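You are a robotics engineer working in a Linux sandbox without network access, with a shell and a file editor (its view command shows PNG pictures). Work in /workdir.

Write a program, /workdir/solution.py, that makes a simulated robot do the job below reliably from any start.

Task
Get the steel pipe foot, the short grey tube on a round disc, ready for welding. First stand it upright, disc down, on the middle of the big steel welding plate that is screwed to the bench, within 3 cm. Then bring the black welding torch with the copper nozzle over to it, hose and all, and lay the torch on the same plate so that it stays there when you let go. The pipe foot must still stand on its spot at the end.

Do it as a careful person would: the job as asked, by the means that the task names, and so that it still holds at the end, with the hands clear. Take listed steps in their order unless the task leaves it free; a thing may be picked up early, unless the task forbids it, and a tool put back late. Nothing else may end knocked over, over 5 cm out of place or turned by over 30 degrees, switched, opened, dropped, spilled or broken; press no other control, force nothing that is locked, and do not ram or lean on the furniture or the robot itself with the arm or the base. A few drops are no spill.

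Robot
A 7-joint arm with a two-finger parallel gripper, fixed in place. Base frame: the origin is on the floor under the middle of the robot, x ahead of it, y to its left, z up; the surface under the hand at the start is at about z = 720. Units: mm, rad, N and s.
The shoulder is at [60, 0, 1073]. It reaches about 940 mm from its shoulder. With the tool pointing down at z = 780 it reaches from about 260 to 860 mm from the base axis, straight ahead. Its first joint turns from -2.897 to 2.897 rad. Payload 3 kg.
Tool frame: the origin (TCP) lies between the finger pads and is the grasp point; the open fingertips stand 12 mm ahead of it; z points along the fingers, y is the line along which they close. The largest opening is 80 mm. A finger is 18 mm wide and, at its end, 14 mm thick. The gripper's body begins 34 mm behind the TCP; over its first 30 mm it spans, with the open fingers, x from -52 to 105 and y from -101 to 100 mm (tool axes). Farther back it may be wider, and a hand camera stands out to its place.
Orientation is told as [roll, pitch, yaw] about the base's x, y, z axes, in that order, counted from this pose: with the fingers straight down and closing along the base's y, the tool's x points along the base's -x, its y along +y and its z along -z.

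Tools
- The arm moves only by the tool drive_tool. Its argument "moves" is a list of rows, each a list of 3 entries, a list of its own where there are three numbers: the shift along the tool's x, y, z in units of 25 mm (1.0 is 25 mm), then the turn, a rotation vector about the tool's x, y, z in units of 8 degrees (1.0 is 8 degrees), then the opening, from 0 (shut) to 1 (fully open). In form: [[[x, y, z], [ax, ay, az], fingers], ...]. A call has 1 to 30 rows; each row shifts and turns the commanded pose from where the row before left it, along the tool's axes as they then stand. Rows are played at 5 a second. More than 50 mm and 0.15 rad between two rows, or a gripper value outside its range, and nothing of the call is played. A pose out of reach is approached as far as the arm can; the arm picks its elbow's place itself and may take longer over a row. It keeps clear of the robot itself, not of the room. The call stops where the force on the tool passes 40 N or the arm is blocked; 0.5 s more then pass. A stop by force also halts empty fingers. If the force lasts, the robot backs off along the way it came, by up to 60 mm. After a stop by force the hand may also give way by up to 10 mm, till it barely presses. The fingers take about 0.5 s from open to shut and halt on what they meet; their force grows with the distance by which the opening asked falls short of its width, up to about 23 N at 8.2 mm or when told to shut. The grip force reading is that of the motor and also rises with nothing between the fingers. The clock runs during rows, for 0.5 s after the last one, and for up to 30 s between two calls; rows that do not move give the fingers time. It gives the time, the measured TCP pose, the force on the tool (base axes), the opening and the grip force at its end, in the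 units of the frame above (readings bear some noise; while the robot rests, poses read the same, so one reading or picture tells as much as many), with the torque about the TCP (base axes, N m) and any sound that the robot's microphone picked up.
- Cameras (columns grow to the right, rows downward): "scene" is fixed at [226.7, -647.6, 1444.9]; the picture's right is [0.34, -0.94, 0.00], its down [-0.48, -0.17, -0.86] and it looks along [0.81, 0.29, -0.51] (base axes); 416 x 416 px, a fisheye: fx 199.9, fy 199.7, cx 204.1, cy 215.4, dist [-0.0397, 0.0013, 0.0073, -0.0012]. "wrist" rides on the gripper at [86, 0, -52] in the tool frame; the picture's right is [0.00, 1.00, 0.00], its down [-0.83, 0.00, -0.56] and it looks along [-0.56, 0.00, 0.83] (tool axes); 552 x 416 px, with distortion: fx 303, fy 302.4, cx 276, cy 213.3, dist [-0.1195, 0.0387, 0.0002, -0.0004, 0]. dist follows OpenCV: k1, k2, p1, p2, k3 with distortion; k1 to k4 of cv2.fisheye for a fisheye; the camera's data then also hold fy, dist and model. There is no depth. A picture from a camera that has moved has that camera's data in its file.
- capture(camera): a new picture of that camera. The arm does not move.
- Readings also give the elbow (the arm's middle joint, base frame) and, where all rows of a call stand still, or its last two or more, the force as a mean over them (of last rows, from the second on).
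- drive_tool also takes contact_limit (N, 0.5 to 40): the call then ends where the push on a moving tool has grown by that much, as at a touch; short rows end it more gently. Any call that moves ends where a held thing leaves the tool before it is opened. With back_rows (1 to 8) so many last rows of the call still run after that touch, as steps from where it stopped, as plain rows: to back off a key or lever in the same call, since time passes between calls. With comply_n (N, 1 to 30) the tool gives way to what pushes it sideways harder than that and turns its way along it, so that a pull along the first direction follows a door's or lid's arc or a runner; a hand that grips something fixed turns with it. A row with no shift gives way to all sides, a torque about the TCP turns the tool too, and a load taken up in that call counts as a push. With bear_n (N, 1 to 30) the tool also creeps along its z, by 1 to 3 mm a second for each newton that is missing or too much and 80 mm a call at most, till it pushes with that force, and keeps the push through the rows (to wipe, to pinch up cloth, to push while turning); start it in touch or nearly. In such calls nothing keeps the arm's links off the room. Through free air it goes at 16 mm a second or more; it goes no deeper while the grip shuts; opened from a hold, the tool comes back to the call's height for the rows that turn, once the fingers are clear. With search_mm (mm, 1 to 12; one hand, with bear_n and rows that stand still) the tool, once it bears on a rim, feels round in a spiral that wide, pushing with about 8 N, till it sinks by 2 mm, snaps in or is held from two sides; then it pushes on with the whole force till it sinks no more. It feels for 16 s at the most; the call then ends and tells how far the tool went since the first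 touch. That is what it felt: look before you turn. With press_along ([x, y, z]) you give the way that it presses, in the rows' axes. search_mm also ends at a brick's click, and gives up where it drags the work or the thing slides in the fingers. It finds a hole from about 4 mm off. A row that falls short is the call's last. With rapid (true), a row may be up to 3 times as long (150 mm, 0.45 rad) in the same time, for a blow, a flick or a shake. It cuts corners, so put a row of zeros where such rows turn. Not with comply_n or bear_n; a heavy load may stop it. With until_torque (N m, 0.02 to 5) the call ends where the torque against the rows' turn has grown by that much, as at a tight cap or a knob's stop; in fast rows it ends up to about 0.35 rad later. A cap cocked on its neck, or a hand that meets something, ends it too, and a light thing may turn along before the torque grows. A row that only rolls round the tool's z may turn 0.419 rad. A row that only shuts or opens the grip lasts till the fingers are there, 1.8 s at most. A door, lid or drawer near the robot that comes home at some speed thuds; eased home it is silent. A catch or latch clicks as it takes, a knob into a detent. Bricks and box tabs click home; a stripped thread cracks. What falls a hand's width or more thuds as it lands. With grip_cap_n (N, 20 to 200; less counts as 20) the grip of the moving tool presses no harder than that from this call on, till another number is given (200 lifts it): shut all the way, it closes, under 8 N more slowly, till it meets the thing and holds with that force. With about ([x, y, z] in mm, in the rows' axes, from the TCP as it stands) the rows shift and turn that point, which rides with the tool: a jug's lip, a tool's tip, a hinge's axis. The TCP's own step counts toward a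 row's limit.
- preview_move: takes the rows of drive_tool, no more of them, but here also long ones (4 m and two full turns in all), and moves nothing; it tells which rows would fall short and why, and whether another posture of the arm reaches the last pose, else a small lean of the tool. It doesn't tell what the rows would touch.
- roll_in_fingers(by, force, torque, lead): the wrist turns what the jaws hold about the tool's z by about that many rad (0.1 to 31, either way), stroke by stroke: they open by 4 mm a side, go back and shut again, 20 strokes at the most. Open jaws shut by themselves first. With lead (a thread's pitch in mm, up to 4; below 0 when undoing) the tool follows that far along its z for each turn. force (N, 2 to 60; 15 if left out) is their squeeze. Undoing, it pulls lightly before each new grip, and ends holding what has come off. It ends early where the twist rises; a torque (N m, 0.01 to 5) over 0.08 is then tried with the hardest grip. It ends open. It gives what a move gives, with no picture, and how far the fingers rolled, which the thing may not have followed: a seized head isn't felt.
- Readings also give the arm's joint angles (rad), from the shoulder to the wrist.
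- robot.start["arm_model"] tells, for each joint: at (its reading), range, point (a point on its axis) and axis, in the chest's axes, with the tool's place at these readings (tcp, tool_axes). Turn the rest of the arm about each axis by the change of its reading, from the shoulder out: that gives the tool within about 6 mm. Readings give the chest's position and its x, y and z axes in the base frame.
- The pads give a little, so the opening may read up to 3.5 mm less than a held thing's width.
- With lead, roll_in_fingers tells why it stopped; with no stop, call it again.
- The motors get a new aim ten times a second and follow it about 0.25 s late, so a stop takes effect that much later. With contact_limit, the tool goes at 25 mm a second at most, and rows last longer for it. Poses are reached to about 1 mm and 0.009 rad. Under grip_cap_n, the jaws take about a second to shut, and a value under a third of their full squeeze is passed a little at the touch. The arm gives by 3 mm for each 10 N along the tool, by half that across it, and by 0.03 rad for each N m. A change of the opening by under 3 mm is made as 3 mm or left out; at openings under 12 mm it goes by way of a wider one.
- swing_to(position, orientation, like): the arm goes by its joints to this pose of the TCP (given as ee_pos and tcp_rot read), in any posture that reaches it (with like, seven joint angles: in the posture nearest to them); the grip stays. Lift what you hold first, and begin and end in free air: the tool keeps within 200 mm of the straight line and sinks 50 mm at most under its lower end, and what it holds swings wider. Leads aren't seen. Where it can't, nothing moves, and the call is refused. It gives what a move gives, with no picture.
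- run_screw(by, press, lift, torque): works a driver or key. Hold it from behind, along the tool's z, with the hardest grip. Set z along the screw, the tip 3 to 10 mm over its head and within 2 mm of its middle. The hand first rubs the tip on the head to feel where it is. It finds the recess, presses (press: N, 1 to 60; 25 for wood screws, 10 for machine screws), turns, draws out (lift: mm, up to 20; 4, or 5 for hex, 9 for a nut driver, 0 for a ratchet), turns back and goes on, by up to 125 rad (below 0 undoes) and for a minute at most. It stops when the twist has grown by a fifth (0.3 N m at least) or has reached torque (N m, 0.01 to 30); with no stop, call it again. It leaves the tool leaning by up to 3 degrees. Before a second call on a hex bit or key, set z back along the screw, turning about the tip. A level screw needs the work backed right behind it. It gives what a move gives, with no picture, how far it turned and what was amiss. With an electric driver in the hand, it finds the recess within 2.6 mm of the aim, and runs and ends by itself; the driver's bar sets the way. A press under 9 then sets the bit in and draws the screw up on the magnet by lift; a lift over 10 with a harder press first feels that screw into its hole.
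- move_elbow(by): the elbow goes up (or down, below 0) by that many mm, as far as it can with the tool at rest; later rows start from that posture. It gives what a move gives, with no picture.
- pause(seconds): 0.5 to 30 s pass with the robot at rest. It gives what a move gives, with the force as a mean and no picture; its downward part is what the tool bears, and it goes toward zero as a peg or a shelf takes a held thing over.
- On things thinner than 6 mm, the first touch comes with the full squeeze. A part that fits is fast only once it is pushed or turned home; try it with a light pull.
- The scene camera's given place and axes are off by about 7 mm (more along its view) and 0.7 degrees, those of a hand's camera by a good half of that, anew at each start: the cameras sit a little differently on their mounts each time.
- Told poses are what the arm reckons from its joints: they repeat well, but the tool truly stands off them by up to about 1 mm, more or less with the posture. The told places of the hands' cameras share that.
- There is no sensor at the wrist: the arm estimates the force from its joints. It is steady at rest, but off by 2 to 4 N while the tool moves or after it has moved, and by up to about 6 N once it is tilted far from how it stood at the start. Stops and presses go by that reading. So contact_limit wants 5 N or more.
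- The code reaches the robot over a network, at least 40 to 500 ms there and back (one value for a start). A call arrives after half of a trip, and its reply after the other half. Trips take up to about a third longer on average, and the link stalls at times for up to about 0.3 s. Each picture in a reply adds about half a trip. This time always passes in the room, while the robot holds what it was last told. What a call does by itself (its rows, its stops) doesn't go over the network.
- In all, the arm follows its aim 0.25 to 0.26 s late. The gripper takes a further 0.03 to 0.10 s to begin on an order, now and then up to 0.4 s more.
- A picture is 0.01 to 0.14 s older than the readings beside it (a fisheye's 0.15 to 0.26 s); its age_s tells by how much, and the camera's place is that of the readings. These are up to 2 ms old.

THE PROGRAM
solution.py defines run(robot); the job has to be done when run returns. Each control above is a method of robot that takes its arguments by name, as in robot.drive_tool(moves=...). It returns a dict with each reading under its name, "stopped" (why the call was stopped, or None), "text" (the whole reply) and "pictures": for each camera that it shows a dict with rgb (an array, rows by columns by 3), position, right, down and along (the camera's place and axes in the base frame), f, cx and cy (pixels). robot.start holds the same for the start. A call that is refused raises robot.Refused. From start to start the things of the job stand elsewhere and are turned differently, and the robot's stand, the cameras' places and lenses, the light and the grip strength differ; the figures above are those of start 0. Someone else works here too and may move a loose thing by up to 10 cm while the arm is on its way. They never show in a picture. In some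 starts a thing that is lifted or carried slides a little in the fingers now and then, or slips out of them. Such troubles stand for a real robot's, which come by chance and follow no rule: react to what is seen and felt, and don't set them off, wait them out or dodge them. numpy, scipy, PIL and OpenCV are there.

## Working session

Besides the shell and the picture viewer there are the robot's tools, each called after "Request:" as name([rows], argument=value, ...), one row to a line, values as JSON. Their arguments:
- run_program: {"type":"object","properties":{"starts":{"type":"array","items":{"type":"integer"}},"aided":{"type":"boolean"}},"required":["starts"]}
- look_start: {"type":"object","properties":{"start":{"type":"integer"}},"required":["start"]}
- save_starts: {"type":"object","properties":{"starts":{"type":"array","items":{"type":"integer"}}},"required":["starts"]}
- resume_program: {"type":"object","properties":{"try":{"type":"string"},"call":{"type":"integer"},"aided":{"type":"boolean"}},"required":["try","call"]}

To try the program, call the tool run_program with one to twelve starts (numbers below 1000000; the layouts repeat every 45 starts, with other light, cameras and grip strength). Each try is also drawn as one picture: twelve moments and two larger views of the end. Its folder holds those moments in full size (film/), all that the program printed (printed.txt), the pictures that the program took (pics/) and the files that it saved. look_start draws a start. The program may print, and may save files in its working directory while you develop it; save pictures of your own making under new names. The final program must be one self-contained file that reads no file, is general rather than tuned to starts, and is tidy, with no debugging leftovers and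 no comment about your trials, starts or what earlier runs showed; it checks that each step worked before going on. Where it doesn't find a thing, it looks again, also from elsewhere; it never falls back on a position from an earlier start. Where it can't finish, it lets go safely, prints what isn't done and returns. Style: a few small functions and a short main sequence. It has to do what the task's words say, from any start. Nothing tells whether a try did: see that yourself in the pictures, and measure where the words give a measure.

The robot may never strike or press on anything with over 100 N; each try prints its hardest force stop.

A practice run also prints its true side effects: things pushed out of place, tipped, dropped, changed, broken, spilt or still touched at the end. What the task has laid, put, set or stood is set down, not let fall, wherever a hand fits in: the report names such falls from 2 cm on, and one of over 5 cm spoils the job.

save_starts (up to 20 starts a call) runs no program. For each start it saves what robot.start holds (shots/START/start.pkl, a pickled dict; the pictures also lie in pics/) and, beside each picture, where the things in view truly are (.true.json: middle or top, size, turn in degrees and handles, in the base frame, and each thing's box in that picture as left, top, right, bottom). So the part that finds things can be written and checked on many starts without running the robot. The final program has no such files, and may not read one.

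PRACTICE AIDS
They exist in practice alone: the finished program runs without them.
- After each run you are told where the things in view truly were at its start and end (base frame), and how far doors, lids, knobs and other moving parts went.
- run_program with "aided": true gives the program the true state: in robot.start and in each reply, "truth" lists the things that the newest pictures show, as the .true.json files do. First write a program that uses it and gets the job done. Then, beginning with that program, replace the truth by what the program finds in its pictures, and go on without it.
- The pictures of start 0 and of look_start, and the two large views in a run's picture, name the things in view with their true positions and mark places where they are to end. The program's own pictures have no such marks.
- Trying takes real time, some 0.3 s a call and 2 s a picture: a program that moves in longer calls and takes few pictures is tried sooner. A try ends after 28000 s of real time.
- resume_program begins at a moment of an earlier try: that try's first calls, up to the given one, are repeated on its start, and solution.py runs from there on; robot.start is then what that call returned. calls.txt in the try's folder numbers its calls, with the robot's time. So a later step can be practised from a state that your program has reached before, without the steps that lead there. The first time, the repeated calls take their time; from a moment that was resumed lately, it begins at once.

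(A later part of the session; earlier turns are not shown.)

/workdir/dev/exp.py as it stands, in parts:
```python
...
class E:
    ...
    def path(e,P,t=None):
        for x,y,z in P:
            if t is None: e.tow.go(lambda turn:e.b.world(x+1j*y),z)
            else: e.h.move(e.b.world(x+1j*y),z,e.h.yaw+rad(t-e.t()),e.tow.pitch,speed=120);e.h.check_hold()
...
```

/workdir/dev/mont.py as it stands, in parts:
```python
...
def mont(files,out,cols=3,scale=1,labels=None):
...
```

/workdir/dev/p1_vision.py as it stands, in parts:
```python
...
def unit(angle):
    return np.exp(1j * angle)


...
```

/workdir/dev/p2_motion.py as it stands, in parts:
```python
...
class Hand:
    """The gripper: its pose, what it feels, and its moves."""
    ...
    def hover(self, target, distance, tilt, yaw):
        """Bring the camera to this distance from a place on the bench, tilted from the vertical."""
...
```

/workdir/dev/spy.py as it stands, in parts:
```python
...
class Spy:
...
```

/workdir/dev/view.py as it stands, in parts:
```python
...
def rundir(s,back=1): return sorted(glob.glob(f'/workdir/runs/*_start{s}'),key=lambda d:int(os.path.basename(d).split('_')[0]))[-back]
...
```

Request:
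run_program(starts=[300,311,322,333,344,355,366,377,388,399,410,421])

```text
start 300: the program ran to its end; ended at 274 s after 170 calls; force stops 0; side effects: none; picture: runs/048_start300/film.png
truly, at the start (base frame, mm): steel pipe foot middle [385.0, 264.0, 747.0], turned -77.0 degrees; welding plate top [537.0, 594.0, 732.0], turned -45.0 degrees; welding torch middle [660.0, 192.0, 735.0], turned -99.0 degrees; torch trigger middle [666.0, 170.0, 735.0], slid to -0.0 (shut 0.0, open 5.0)
truly, at the end (base frame, mm): steel pipe foot middle [545.0, 595.0, 759.0], turned -41.0 degrees; welding plate top [537.0, 594.0, 732.0], turned -45.0 degrees; welding torch middle [597.0, 523.0, 747.0], turned -88.0 degrees; torch trigger middle [606.0, 502.0, 747.0], slid to -0.0 (shut 0.0, open 5.0); earth magnet middle [724.0, 546.0, 755.0], turned -70.0 degrees; pliers middle [371.0, 763.0, 728.0], turned 50.0 degrees; steel lug middle [629.0, 799.0, 735.0], turned -30.0 degrees; angle iron offcut middle [760.0, 689.0, 735.0], turned -51.0 degrees; wire brush middle [297.0, 813.0, 740.0], turned 45.0 degrees; drive wheel middle [894.0, 378.0, 850.0], turned to 0.0 degrees (shut 0.0, open 360.0)
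truly, parts that move: torch trigger slides from 0 (shut) to 5 (open) mm: -0 at the start, -0 to -0 on the way, -0 at the end; drive wheel turns from 0 (shut) to 360 (open) degrees: 0 at the start, 0 to 0 on the way, 0 at the end; bench grinder start button slides from 0 (shut) to 5 (open) mm: -0 at the start, -0 to -0 on the way, -0 at the end; bench grinder stop button slides from 0 (shut) to 5 (open) mm: -0 at the start, -0 to -0 on the way, -0 at the end; welder power switch turns from 0 (shut) to 90 (open) degrees: 90 at the start, 90 to 90 on the way, 90 at the end
Done: the pipe foot stands on the plate's middle and the torch lies beside it.

start 311: the program ran to its end; ended at 226 s after 147 calls; force stops 0; side effects: none; picture: runs/048_start311/film.png
truly, at the start (base frame, mm): steel pipe foot middle [414.0, 361.0, 747.0], turned -136.0 degrees; welding plate top [537.0, 665.0, 732.0], turned -45.0 degrees; welding torch middle [715.0, 261.0, 735.0], turned -2.0 degrees
truly, at the end (base frame, mm): steel pipe foot middle [547.0, 665.0, 759.0], turned -121.0 degrees; welding plate top [537.0, 665.0, 732.0], turned -45.0 degrees; welding torch middle [565.0, 483.0, 766.0], turned -14.0 degrees; torch trigger middle [586.0, 486.0, 772.0], slid to -0.0 (shut 0.0, open 5.0); earth magnet middle [724.0, 617.0, 755.0], turned -70.0 degrees; steel lug middle [629.0, 870.0, 735.0], turned -30.0 degrees; pliers middle [370.0, 834.0, 728.0], turned 50.0 degrees; angle iron offcut middle [760.0, 760.0, 735.0], turned -51.0 degrees; wire brush middle [297.0, 884.0, 740.0], turned 45.0 degrees
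truly, parts that move: torch trigger slides from 0 (shut) to 5 (open) mm: -0 at the start, -0 to -0 on the way, -0 at the end; bench grinder start button slides from 0 (shut) to 5 (open) mm: -0 at the start, -0 to -0 on the way, -0 at the end; drive wheel turns from 0 (shut) to 360 (open) degrees: 0 at the start, 0 to 0 on the way, 0 at the end; welder power switch turns from 0 (shut) to 90 (open) degrees: 90 at the start, 90 to 90 on the way, 90 at the end; bench grinder stop button slides from 0 (shut) to 5 (open) mm: -0 at the start, -0 to -0 on the way, -0 at the end; current dial turns from -60 (shut) to 60 (open) degrees: 0 at the start, 0 to 0 on the way, 0 at the end
Done: the pipe foot stands on the plate's middle and the torch lies beside it.

start 322: the program ran to its end; ended at 142 s after 89 calls; force stops 0; side effects: none; picture: runs/048_start322/film.png
truly, at the start (base frame, mm): steel pipe foot middle [408.0, 295.0, 747.0], turned -123.0 degrees; welding plate top [502.0, 629.0, 732.0], turned -45.0 degrees; welding torch middle [635.0, 288.0, 735.0], turned -48.0 degrees; torch trigger middle [655.0, 279.0, 735.0], slid to -0.0 (shut 0.0, open 5.0)
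truly, at the end (base frame, mm): steel pipe foot middle [507.0, 633.0, 759.0], turned -109.0 degrees; welding plate top [502.0, 629.0, 732.0], turned -45.0 degrees; welding torch middle [488.0, 491.0, 747.0], turned -59.0 degrees; torch trigger middle [506.0, 478.0, 747.0], slid to -0.0 (shut 0.0, open 5.0); earth magnet middle [689.0, 581.0, 755.0], turned -70.0 degrees; pliers middle [335.0, 798.0, 728.0], turned 50.0 degrees; steel lug middle [594.0, 834.0, 735.0], turned -30.0 degrees; angle iron offcut middle [725.0, 725.0, 735.0], turned -51.0 degrees; wire brush middle [262.0, 849.0, 740.0], turned 45.0 degrees
truly, parts that move: torch trigger slides from 0 (shut) to 5 (open) mm: -0 at the start, -0 to -0 on the way, -0 at the end; drive wheel turns from 0 (shut) to 360 (open) degrees: 0 at the start, 0 to 0 on the way, 0 at the end; bench grinder start button slides from 0 (shut) to 5 (open) mm: -0 at the start, -0 to -0 on the way, -0 at the end
Done: the pipe foot stands on the plate's middle and the torch lies beside it.

start 333: the program ran to its end; ended at 165 s after 90 calls; force stops 0; side effects: none; picture: runs/048_start333/film.png
truly, at the start (base frame, mm): steel pipe foot middle [328.0, 497.0, 747.0], turned -141.0 degrees; welding plate top [502.0, 700.0, 732.0], turned -45.0 degrees; welding torch middle [527.0, 182.0, 735.0], turned -46.0 degrees; torch trigger middle [548.0, 173.0, 735.0], slid to -0.0 (shut 0.0, open 5.0); bench grinder start button middle [863.0, 370.0, 765.0], slid to -0.0 (shut 0.0, open 5.0); bench grinder stop button middle [894.0, 339.0, 765.0], slid to -0.0 (shut 0.0, open 5.0)
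truly, at the end (base frame, mm): steel pipe foot middle [509.0, 705.0, 759.0], turned -146.0 degrees; welding plate top [502.0, 700.0, 732.0], turned -45.0 degrees; welding torch middle [487.0, 556.0, 747.0], turned -65.0 degrees; torch trigger middle [503.0, 541.0, 747.0], slid to -0.0 (shut 0.0, open 5.0); earth magnet middle [689.0, 652.0, 755.0], turned -70.0 degrees; pliers middle [335.0, 869.0, 728.0], turned 50.0 degrees; steel lug middle [594.0, 905.0, 735.0], turned -30.0 degrees; angle iron offcut middle [724.0, 796.0, 735.0], turned -51.0 degrees; wire brush middle [261.0, 919.0, 740.0], turned 45.0 degrees; drive wheel middle [859.0, 485.0, 850.0], turned to 0.0 degrees (shut 0.0, open 360.0); quench pot middle [891.0, 644.0, 773.0], turned -45.0 degrees
truly, parts that move: torch trigger slides from 0 (shut) to 5 (open) mm: -0 at the start, -0 to -0 on the way, -0 at the end; bench grinder start button slides from 0 (shut) to 5 (open) mm: -0 at the start, -0 to -0 on the way, -0 at the end; bench grinder stop button slides from 0 (shut) to 5 (open) mm: -0 at the start, -0 to -0 on the way, -0 at the end; drive wheel turns from 0 (shut) to 360 (open) degrees: 0 at the start, 0 to 0 on the way, 0 at the end
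Done: the pipe foot stands on the plate's middle and the torch lies beside it.

start 344: the program ran to its end; ended at 127 s after 71 calls; force stops 0; side effects: none; picture: runs/048_start344/film.png
truly, at the start (base frame, mm): steel pipe foot middle [394.0, 196.0, 747.0], turned -177.0 degrees; welding plate top [502.0, 630.0, 732.0], turned -45.0 degrees; welding torch middle [775.0, 46.0, 757.0], turned 82.0 degrees; pliers middle [335.0, 799.0, 728.0], turned 50.0 degrees
truly, at the end (base frame, mm): steel pipe foot middle [505.0, 630.0, 759.0], turned -151.0 degrees; welding plate top [502.0, 630.0, 732.0], turned -45.0 degrees; welding torch middle [517.0, 550.0, 775.0], turned -168.0 degrees; torch trigger middle [498.0, 540.0, 769.0], slid to -0.0 (shut 0.0, open 5.0); earth magnet middle [689.0, 582.0, 755.0], turned -70.0 degrees; pliers middle [335.0, 799.0, 728.0], turned 50.0 degrees; steel lug middle [594.0, 835.0, 735.0], turned -30.0 degrees; angle iron offcut middle [724.0, 725.0, 735.0], turned -51.0 degrees; wire brush middle [261.0, 849.0, 740.0], turned 45.0 degrees
truly, parts that move: torch trigger slides from 0 (shut) to 5 (open) mm: -0 at the start, -0 to -0 on the way, -0 at the end; drive wheel turns from 0 (shut) to 360 (open) degrees: 0 at the start, 0 to 0 on the way, 0 at the end; bench grinder stop button slides from 0 (shut) to 5 (open) mm: -0 at the start, -0 to -0 on the way, -0 at the end; bench grinder start button slides from 0 (shut) to 5 (open) mm: -0 at the start, -0 to -0 on the way, -0 at the end; upper bench drawer slides from 0 (shut) to 360 (open) mm: 0 at the start, 0 to 0 on the way, 0 at the end
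Done: the pipe foot stands on the plate's middle and the torch lies beside it.

start 355: the program ran to its end; ended at 139 s after 86 calls; force stops 0; side effects: none; picture: runs/048_start355/film.png
truly, at the start (base frame, mm): steel pipe foot middle [459.0, 101.0, 747.0], turned 156.0 degrees; welding plate top [502.0, 559.0, 732.0], turned -45.0 degrees; welding torch middle [726.0, 18.0, 735.0], turned 169.0 degrees
truly, at the end (base frame, mm): steel pipe foot middle [507.0, 557.0, 759.0], turned -174.0 degrees; welding plate top [502.0, 559.0, 732.0], turned -45.0 degrees; welding torch middle [528.0, 482.0, 746.0], turned -137.0 degrees; torch trigger middle [519.0, 462.0, 747.0], slid to -0.0 (shut 0.0, open 5.0); earth magnet middle [689.0, 511.0, 755.0], turned -70.0 degrees; pliers middle [335.0, 728.0, 728.0], turned 50.0 degrees; steel lug middle [594.0, 764.0, 735.0], turned -30.0 degrees; angle iron offcut middle [725.0, 654.0, 735.0], turned -51.0 degrees; wire brush middle [261.0, 778.0, 740.0], turned 45.0 degrees
truly, parts that move: torch trigger slides from 0 (shut) to 5 (open) mm: -0 at the start, -0 to -0 on the way, -0 at the end; bench grinder start button slides from 0 (shut) to 5 (open) mm: -0 at the start, -0 to -0 on the way, -0 at the end; bench grinder stop button slides from 0 (shut) to 5 (open) mm: -0 at the start, -0 to -0 on the way, -0 at the end; drive wheel turns from 0 (shut) to 360 (open) degrees: 0 at the start, 0 to 0 on the way, 0 at the end; welder power switch turns from 0 (shut) to 90 (open) degrees: 90 at the start, 90 to 90 on the way, 90 at the end; upper bench drawer slides from 0 (shut) to 360 (open) mm: 0 at the start, 0 to 0 on the way, 0 at the end
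Done: the pipe foot stands on the plate's middle and the torch lies beside it.

start 366: the program ran to its end; ended at 186 s after 99 calls; force stops 0; side effects: none; picture: runs/048_start366/film.png
truly, at the start (base frame, mm): steel pipe foot middle [216.0, 413.0, 747.0], turned -35.0 degrees; welding plate top [466.0, 665.0, 732.0], turned -45.0 degrees; welding torch middle [576.0, 284.0, 735.0], turned 18.0 degrees; torch trigger middle [593.0, 298.0, 735.0], slid to -0.0 (shut 0.0, open 5.0); bench grinder start button middle [828.0, 335.0, 765.0], slid to -0.0 (shut 0.0, open 5.0); drive wheel middle [824.0, 449.0, 850.0], turned to 0.0 degrees (shut 0.0, open 360.0); bench grinder stop button middle [859.0, 304.0, 765.0], slid to -0.0 (shut 0.0, open 5.0)
truly, at the end (base frame, mm): steel pipe foot middle [476.0, 662.0, 759.0], turned -39.0 degrees; welding plate top [466.0, 665.0, 732.0], turned -45.0 degrees; welding torch middle [496.0, 510.0, 747.0], turned -10.0 degrees; torch trigger middle [517.0, 515.0, 747.0], slid to -0.0 (shut 0.0, open 5.0); earth magnet middle [653.0, 617.0, 755.0], turned -70.0 degrees; steel lug middle [558.0, 870.0, 735.0], turned -30.0 degrees; pliers middle [300.0, 834.0, 728.0], turned 50.0 degrees; angle iron offcut middle [689.0, 760.0, 735.0], turned -51.0 degrees; wire brush middle [226.0, 884.0, 740.0], turned 45.0 degrees; drive wheel middle [824.0, 449.0, 850.0], turned to 0.0 degrees (shut 0.0, open 360.0)
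truly, parts that move: torch trigger slides from 0 (shut) to 5 (open) mm: -0 at the start, -0 to -0 on the way, -0 at the end; bench grinder start button slides from 0 (shut) to 5 (open) mm: -0 at the start, -0 to -0 on the way, -0 at the end; drive wheel turns from 0 (shut) to 360 (open) degrees: 0 at the start, 0 to 0 on the way, 0 at the end; bench grinder stop button slides from 0 (shut) to 5 (open) mm: -0 at the start, -0 to -0 on the way, -0 at the end
Done: the pipe foot stands on the plate's middle and the torch lies beside it.

start 377: the program ran to its end; ended at 198 s after 133 calls; force stops 0; side effects: none; picture: runs/048_start377/film.png
truly, at the start (base frame, mm): steel pipe foot middle [268.0, 302.0, 747.0], turned 34.0 degrees; welding plate top [467.0, 594.0, 732.0], turned -45.0 degrees; welding torch middle [647.0, 236.0, 735.0], turned 112.0 degrees
truly, at the end (base frame, mm): steel pipe foot middle [479.0, 591.0, 759.0], turned 32.0 degrees; welding plate top [467.0, 594.0, 732.0], turned -45.0 degrees; welding torch middle [512.0, 400.0, 745.0], turned 35.0 degrees; torch trigger middle [524.0, 419.0, 748.0], slid to -0.0 (shut 0.0, open 5.0); earth magnet middle [654.0, 546.0, 755.0], turned -70.0 degrees; steel lug middle [559.0, 799.0, 735.0], turned -30.0 degrees; pliers middle [300.0, 763.0, 728.0], turned 50.0 degrees; angle iron offcut middle [689.0, 689.0, 735.0], turned -51.0 degrees; wire brush middle [226.0, 813.0, 740.0], turned 45.0 degrees; quench pot middle [856.0, 537.0, 773.0], turned -45.0 degrees
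truly, parts that move: torch trigger slides from 0 (shut) to 5 (open) mm: -0 at the start, -0 to -0 on the way, -0 at the end; drive wheel turns from 0 (shut) to 360 (open) degrees: 0 at the start, 0 to 0 on the way, 0 at the end; bench grinder start button slides from 0 (shut) to 5 (open) mm: -0 at the start, -0 to -0 on the way, -0 at the end; bench grinder stop button slides from 0 (shut) to 5 (open) mm: -0 at the start, -0 to -0 on the way, -0 at the end
Done: the pipe foot stands on the plate's middle and the torch lies beside it.

start 388: the program ran to its end; ended at 154 s after 91 calls; force stops 0; side effects: none; picture: runs/048_start388/film.png
truly, at the start (base frame, mm): steel pipe foot middle [262.0, 404.0, 747.0], turned 31.0 degrees; welding plate top [467.0, 665.0, 732.0], turned -45.0 degrees; welding torch middle [704.0, 230.0, 735.0], turned 109.0 degrees; torch trigger middle [689.0, 247.0, 735.0], slid to -0.0 (shut 0.0, open 5.0)
truly, at the end (base frame, mm): steel pipe foot middle [475.0, 674.0, 759.0], turned 36.0 degrees; welding plate top [467.0, 665.0, 732.0], turned -45.0 degrees; welding torch middle [500.0, 501.0, 742.0], turned 39.0 degrees; torch trigger middle [511.0, 520.0, 745.0], slid to -0.0 (shut 0.0, open 5.0); earth magnet middle [654.0, 617.0, 755.0], turned -70.0 degrees; steel lug middle [559.0, 870.0, 735.0], turned -30.0 degrees; pliers middle [300.0, 834.0, 728.0], turned 50.0 degrees; angle iron offcut middle [689.0, 760.0, 735.0], turned -51.0 degrees; wire brush middle [226.0, 884.0, 740.0], turned 45.0 degrees
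truly, parts that move: torch trigger slides from 0 (shut) to 5 (open) mm: -0 at the start, -0 to -0 on the way, -0 at the end; drive wheel turns from 0 (shut) to 360 (open) degrees: 0 at the start, 0 to 0 on the way, 0 at the end; welder power switch turns from 0 (shut) to 90 (open) degrees: 90 at the start, 90 to 90 on the way, 90 at the end; bench grinder start button slides from 0 (shut) to 5 (open) mm: -0 at the start, -0 to -0 on the way, -0 at the end; bench grinder stop button slides from 0 (shut) to 5 (open) mm: -0 at the start, -0 to -0 on the way, -0 at the end
Done: the pipe foot stands on the plate's middle and the torch lies beside it.

start 399: the program ran to its end; ended at 166 s after 101 calls; force stops 0; side effects: none; picture: runs/048_start399/film.png
truly, at the start (base frame, mm): steel pipe foot middle [400.0, 419.0, 747.0], turned 11.0 degrees; welding plate top [502.0, 700.0, 732.0], turned -45.0 degrees; welding torch middle [728.0, 309.0, 735.0], turned -84.0 degrees
truly, at the end (base frame, mm): steel pipe foot middle [506.0, 701.0, 759.0], turned 23.0 degrees; welding plate top [502.0, 700.0, 732.0], turned -45.0 degrees; welding torch middle [568.0, 639.0, 747.0], turned -81.0 degrees; torch trigger middle [579.0, 620.0, 747.0], slid to -0.0 (shut 0.0, open 5.0); earth magnet middle [689.0, 652.0, 755.0], turned -70.0 degrees; pliers middle [335.0, 869.0, 728.0], turned 50.0 degrees; steel lug middle [594.0, 905.0, 735.0], turned -30.0 degrees; angle iron offcut middle [725.0, 795.0, 735.0], turned -51.0 degrees; wire brush middle [262.0, 919.0, 740.0], turned 45.0 degrees; drive wheel middle [859.0, 484.0, 850.0], turned to 0.0 degrees (shut 0.0, open 360.0)
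truly, parts that move: drive wheel turns from 0 (shut) to 360 (open) degrees: 0 at the start, 0 to 0 on the way, 0 at the end; torch trigger slides from 0 (shut) to 5 (open) mm: -0 at the start, -0 to -0 on the way, -0 at the end; bench grinder start button slides from 0 (shut) to 5 (open) mm: -0 at the start, -0 to -0 on the way, -0 at the end; bench grinder stop button slides from 0 (shut) to 5 (open) mm: -0 at the start, -0 to -0 on the way, -0 at the end
Done: the pipe foot stands on the plate's middle and the torch lies beside it.

start 410: the program ran to its end; ended at 153 s after 88 calls; force stops 0; side effects: none; picture: runs/048_start410/film.png
truly, at the start (base frame, mm): steel pipe foot middle [327.0, 266.0, 747.0], turned -102.0 degrees; welding plate top [467.0, 665.0, 732.0], turned -45.0 degrees; welding torch middle [586.0, 258.0, 735.0], turned -41.0 degrees
truly, at the end (base frame, mm): steel pipe foot middle [472.0, 666.0, 759.0], turned -90.0 degrees; welding plate top [467.0, 665.0, 732.0], turned -45.0 degrees; welding torch middle [457.0, 525.0, 747.0], turned -54.0 degrees; torch trigger middle [476.0, 513.0, 747.0], slid to -0.0 (shut 0.0, open 5.0); earth magnet middle [654.0, 617.0, 755.0], turned -70.0 degrees; pliers middle [300.0, 834.0, 728.0], turned 50.0 degrees; steel lug middle [559.0, 870.0, 735.0], turned -30.0 degrees; angle iron offcut middle [689.0, 760.0, 735.0], turned -51.0 degrees; wire brush middle [226.0, 884.0, 740.0], turned 45.0 degrees
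truly, parts that move: torch trigger slides from 0 (shut) to 5 (open) mm: -0 at the start, -0 to -0 on the way, -0 at the end; drive wheel turns from 0 (shut) to 360 (open) degrees: 0 at the start, 0 to 0 on the way, 0 at the end; bench grinder start button slides from 0 (shut) to 5 (open) mm: -0 at the start, -0 to -0 on the way, -0 at the end; current dial turns from -60 (shut) to 60 (open) degrees: 0 at the start, 0 to 0 on the way, 0 at the end
Done: the pipe foot stands on the plate's middle and the torch lies beside it.

start 421: the program ran to its end; ended at 158 s after 98 calls; force stops 0; side effects: none; picture: runs/048_start421/film.png
truly, at the start (base frame, mm): steel pipe foot middle [493.0, 354.0, 747.0], turned 33.0 degrees; welding plate top [537.0, 665.0, 732.0], turned -45.0 degrees; welding torch middle [702.0, 79.0, 735.0], turned 51.0 degrees; torch trigger middle [709.0, 100.0, 735.0], slid to -0.0 (shut 0.0, open 5.0)
truly, at the end (base frame, mm): steel pipe foot middle [543.0, 665.0, 759.0], turned 41.0 degrees; welding plate top [537.0, 665.0, 732.0], turned -45.0 degrees; welding torch middle [569.0, 509.0, 747.0], turned -1.0 degrees; torch trigger middle [590.0, 517.0, 747.0], slid to -0.0 (shut 0.0, open 5.0); earth magnet middle [724.0, 617.0, 755.0], turned -70.0 degrees; pliers middle [371.0, 834.0, 728.0], turned 50.0 degrees; steel lug middle [629.0, 870.0, 735.0], turned -30.0 degrees; angle iron offcut middle [760.0, 760.0, 735.0], turned -51.0 degrees; wire brush middle [297.0, 884.0, 740.0], turned 45.0 degrees
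truly, parts that move: torch trigger slides from 0 (shut) to 5 (open) mm: -0 at the start, -0 to -0 on the way, -0 at the end; drive wheel turns from 0 (shut) to 360 (open) degrees: 0 at the start, 0 to 0 on the way, 0 at the end; bench grinder start button slides from 0 (shut) to 5 (open) mm: -0 at the start, -0 to -0 on the way, -0 at the end; bench grinder stop button slides from 0 (shut) to 5 (open) mm: -0 at the start, -0 to -0 on the way, -0 at the end; upper bench drawer slides from 0 (shut) to 360 (open) mm: 0 at the start, 0 to 0 on the way, 0 at the end
Done: the pipe foot stands on the plate's middle and the torch lies beside it.
```

```bash
cd /workdir/dev && cp ../solution.py final_048.py && cat > judge.py <<'E'
import sys,numpy as np
def J(rows):
    for s,f,p,yaw,t in rows:
        e=np.exp(1j*np.radians(yaw));P=complex(*p);F=(complex(*f)-P)/e;T=(complex(*t[:2])-P)/e
        print(s,f"foot {abs(F):.0f} mm from goal mark, {abs(F-10-10j):.0f} from visible middle | torch rel. goal ({T.real:.0f},{T.imag:.0f}) z{t[2]} zone margin {min(160-abs(T.real),120-abs(T.imag)):.0f}, plate-edge margin {min(200-abs(T.real-10),150-abs(T.imag-10)):.0f}")
E
python3 - <<'E'
from judge import J
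J([(300,(545,595),(537,594),-45,(597,523,747)),(311,(547,665),(537,665),-45,(565,483,766)),(322,(507,633),(502,629),-45,(488,491,747)),(333,(509,705),(502,700),-45,(487,556,747)),(344,(505,630),(502,630),-45,(517,550,775)),(355,(507,557),(502,559),-45,(528,482,746)),(366,(476,662),(466,665),-45,(496,510,747)),(377,(479,591),(467,594),-45,(512,400,745)),(388,(475,674),(467,665),-45,(500,501,742)),(399,(506,701),(502,700),-45,(568,639,747)),(410,(472,666),(467,665),-45,(457,525,747)),(421,(543,665),(537,665),-45,(569,509,747))])
E
cat > last.py <<'E'
import sys,glob,os
from view import *
F=[];L=[]
for s in sys.argv[2:]:
    W=sorted(glob.glob(rundir(s)+'/pics/*_wrist.png'),key=lambda f:int(os.path.basename(f).split('_')[0]));F.append(W[-int(sys.argv[1])]);L.append(s)
mont(F,'t.png',4,.72,L)
E
python3 last.py 2 300 311 322 333 344 355 366 377 388 399 410 421
```

```text
300 foot 8 mm from goal mark, 6 from visible middle | torch rel. goal (93,-8) z747 zone margin 67, plate-edge margin 117
311 foot 10 mm from goal mark, 4 from visible middle | torch rel. goal (148,-109) z766 zone margin 11, plate-edge margin 31
322 foot 6 mm from goal mark, 10 from visible middle | torch rel. goal (88,-107) z747 zone margin 13, plate-edge margin 33
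333 foot 9 mm from goal mark, 9 from visible middle | torch rel. goal (91,-112) z747 zone margin 8, plate-edge margin 28
344 foot 3 mm from goal mark, 11 from visible middle | torch rel. goal (67,-46) z775 zone margin 74, plate-edge margin 94
355 foot 5 mm from goal mark, 9 from visible middle | torch rel. goal (73,-36) z746 zone margin 84, plate-edge margin 104
366 foot 10 mm from goal mark, 5 from visible middle | torch rel. goal (131,-88) z747 zone margin 29, plate-edge margin 52
377 foot 12 mm from goal mark, 4 from visible middle | torch rel. goal (169,-105) z745 zone margin -9, plate-edge margin 35
388 foot 12 mm from goal mark, 11 from visible middle | torch rel. goal (139,-93) z742 zone margin 21, plate-edge margin 47
399 foot 4 mm from goal mark, 10 from visible middle | torch rel. goal (90,4) z747 zone margin 70, plate-edge margin 120
410 foot 5 mm from goal mark, 9 from visible middle | torch rel. goal (92,-106) z747 zone margin 14, plate-edge margin 34
421 foot 6 mm from goal mark, 8 from visible middle | torch rel. goal (133,-88) z747 zone margin 27, plate-edge margin 52
```

View /workdir/dev/t.png

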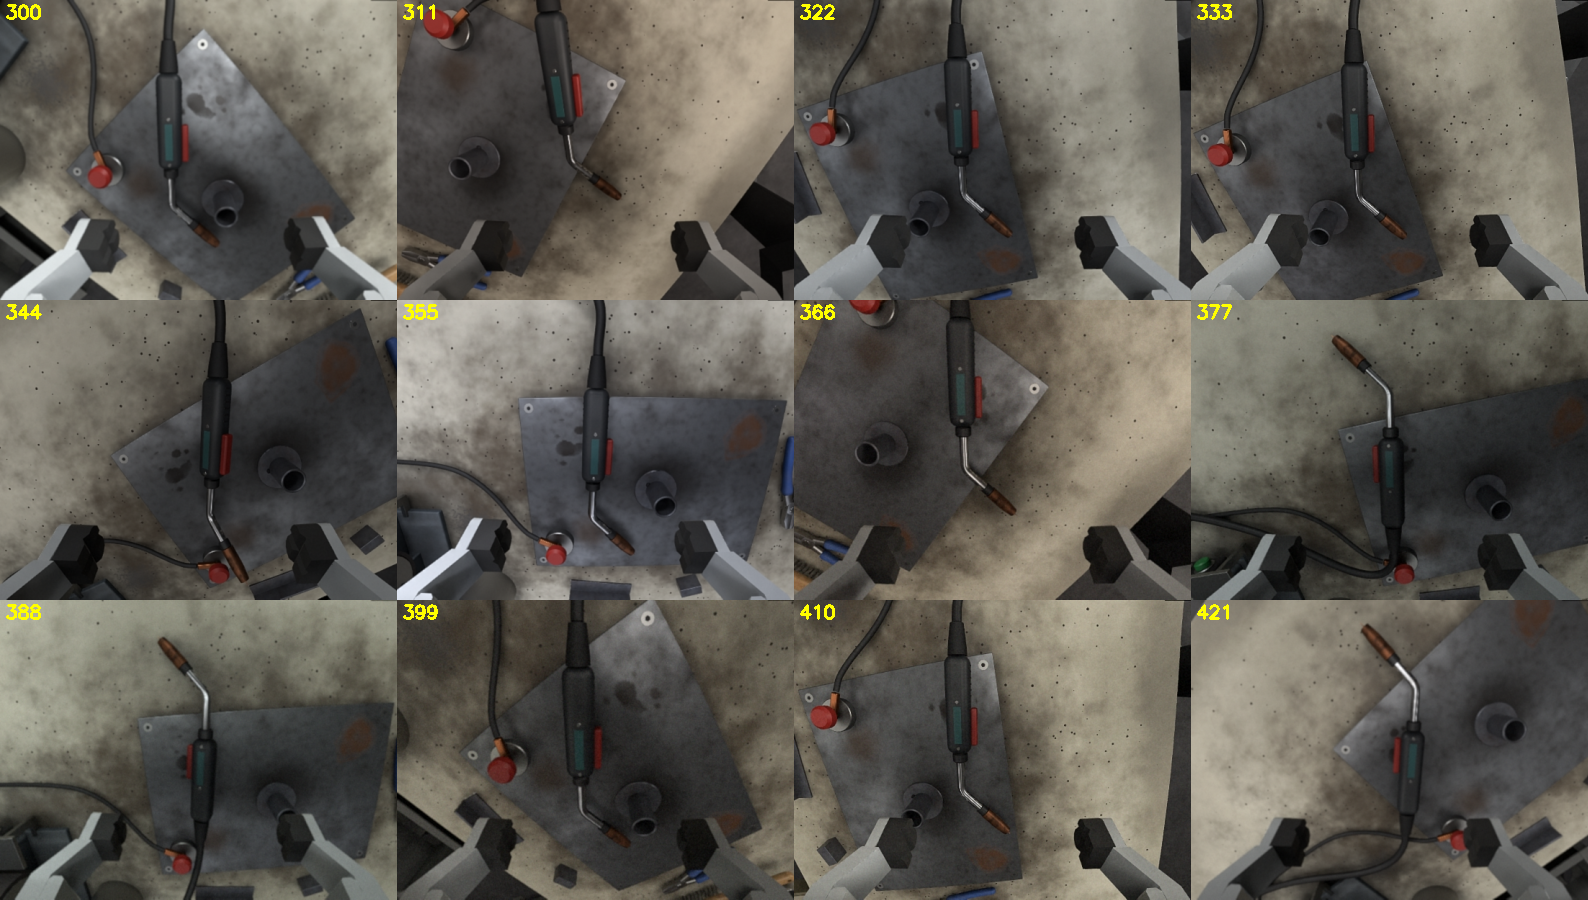

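```bash
cd /workdir/dev && ls ../runs/048_start311/film ../runs/048_start311/pics/*.png | tr '\n' ' ' | sed 's/..\/runs\/048_start311\/pics\///g'; python3 - <<'E'
import glob,os
from view import *
d='/workdir/runs/048_start311'
W=sorted(glob.glob(d+'/pics/*_wrist.png'),key=lambda f:int(os.path.basename(f).split('_')[0]))
F=sorted(glob.glob(d+'/film/*.png'))
mont(W[-6:]+[F[-1]],'t.png',4,.75,[os.path.basename(f) for f in W[-6:]]+['end'])
E
```

```text
000_scene.png 000_wrist.png 002_wrist.png 004_wrist.png 007_wrist.png 009_wrist.png 013_wrist.png 017_wrist.png 021_wrist.png 023_wrist.png 028_wrist.png 040_wrist.png 045_wrist.png 049_wrist.png 122_wrist.png 125_wrist.png 170_wrist.png 172_wrist.png 175_wrist.png  ../runs/048_start311/film: 00_0s.png 01_22s.png 02_33s.png 03_54s.png 04_74s.png 05_91s.png 06_102s.png 07_121s.png 08_143s.png 09_173s.png 10_193s.png 11_226s.png 
```

View /workdir/dev/t.png

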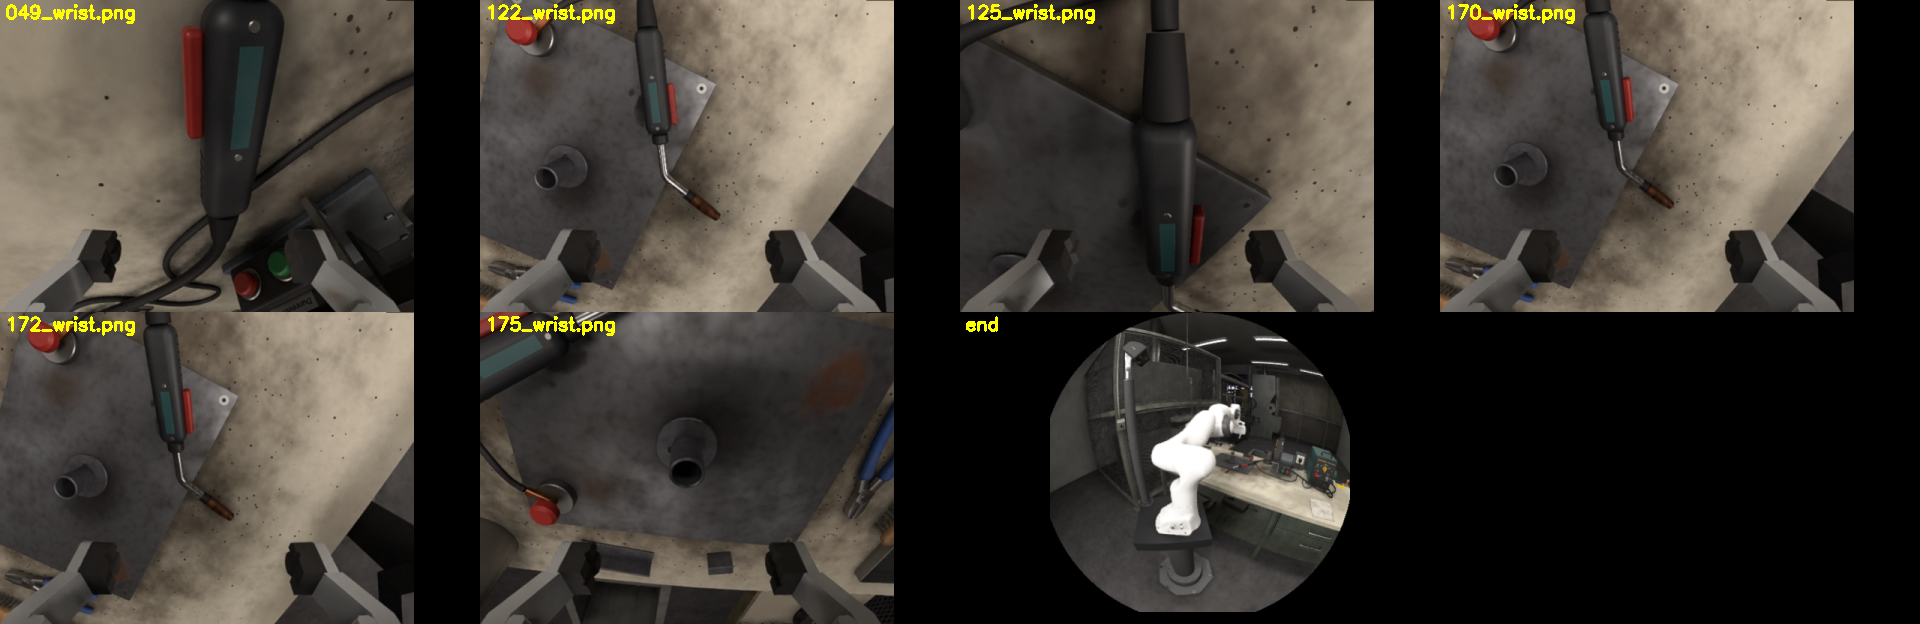

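```bash
cd /workdir/dev && cat p1_vision.py p2_motion.py > ../solution.py && cat >> ../solution.py <<'E'

import sys; sys.path.insert(0,'/workdir/dev')
from spy import Spy
def log(*a,**k): pass
def run(robot):
    r=Spy(robot);hand=Hand(r);O=537+665j;e=unit(-np.pi/4);O+=e*(10+10j)
    for tgt,dist,tilt,yaw in((300-20j,420,25,np.pi/4),(300-20j,380,50,np.pi/4),(250-20j,380,50,-0.2),(500-50j,520,35,0.3)):
        hand.hover(O+e*tgt,dist,np.radians(tilt),yaw);r.capture(camera='wrist');print([ (k,v) for k,v in r.T.items() if k=='welding torch'])
E
tail -3 ../runs/048_start311/calls.txt
```

```text
145 224.6 s drive_tool
146 224.7 s capture
147 225.9 s drive_tool
```

Request:
resume_program(try="048_start311", call=147, aided=true)

```text
start 311: the program ran to its end; ended at 239 s after 11 calls; force stops 0; side effects: none; picture: runs/049_start311/film.png
truly, at the start (base frame, mm): steel pipe foot middle [414.0, 361.0, 747.0], turned -136.0 degrees; welding plate top [537.0, 665.0, 732.0], turned -45.0 degrees; welding torch middle [715.0, 261.0, 735.0], turned -2.0 degrees
truly, at the end (base frame, mm): steel pipe foot middle [547.0, 665.0, 759.0], turned -121.0 degrees; welding plate top [537.0, 665.0, 732.0], turned -45.0 degrees; welding torch middle [565.0, 483.0, 766.0], turned -14.0 degrees; drive wheel middle [894.0, 449.0, 850.0], turned to 0.0 degrees (shut 0.0, open 360.0); bench grinder start button middle [899.0, 335.0, 765.0], slid to -0.0 (shut 0.0, open 5.0); bench grinder stop button middle [930.0, 304.0, 765.0], slid to -0.0 (shut 0.0, open 5.0); torch trigger middle [586.0, 486.0, 772.0], slid to -0.0 (shut 0.0, open 5.0)
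truly, parts that move: torch trigger slides from 0 (shut) to 5 (open) mm: -0 at the start, -0 to -0 on the way, -0 at the end; drive wheel turns from 0 (shut) to 360 (open) degrees: 0 at the start, 0 to 0 on the way, 0 at the end; welder power switch turns from 0 (shut) to 90 (open) degrees: 90 at the start, 90 to 90 on the way, 90 at the end; current dial turns from -60 (shut) to 60 (open) degrees: 0 at the start, 0 to 0 on the way, 0 at the end; bench grinder start button slides from 0 (shut) to 5 (open) mm: -0 at the start, -0 to -0 on the way, -0 at the end; bench grinder stop button slides from 0 (shut) to 5 (open) mm: -0 at the start, -0 to -0 on the way, -0 at the end
[('welding torch', {'name': 'welding torch', 'centre': [565.0, 483.0, 766.0], 'size': [310.0, 93.0, 30.0], 'yaw': -14.0, 'tilt': 18, 'foot_top_z': [702.0, 831.0], 'handles': [[618.0, 500.0, 778.0]]})]
[('welding torch', {'name': 'welding torch', 'centre': [565.0, 483.0, 766.0], 'size': [310.0, 93.0, 30.0], 'yaw': -14.0, 'tilt': 18, 'foot_top_z': [702.0, 831.0], 'handles': [[618.0, 500.0, 778.0]]})]
[('welding torch', {'name': 'welding torch', 'centre': [565.0, 483.0, 766.0], 'size': [310.0, 93.0, 30.0], 'yaw': -14.0, 'tilt': 18, 'foot_top_z': [702.0, 831.0], 'handles': [[618.0, 500.0, 778.0]]})]
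[('welding torch', {'name': 'welding torch', 'centre': [565.0, 483.0, 766.0], 'size': [310.0, 93.0, 30.0], 'yaw': -14.0, 'tilt': 18, 'foot_top_z': [702.0, 831.0], 'handles': [[618.0, 500.0, 778.0]]})]
```

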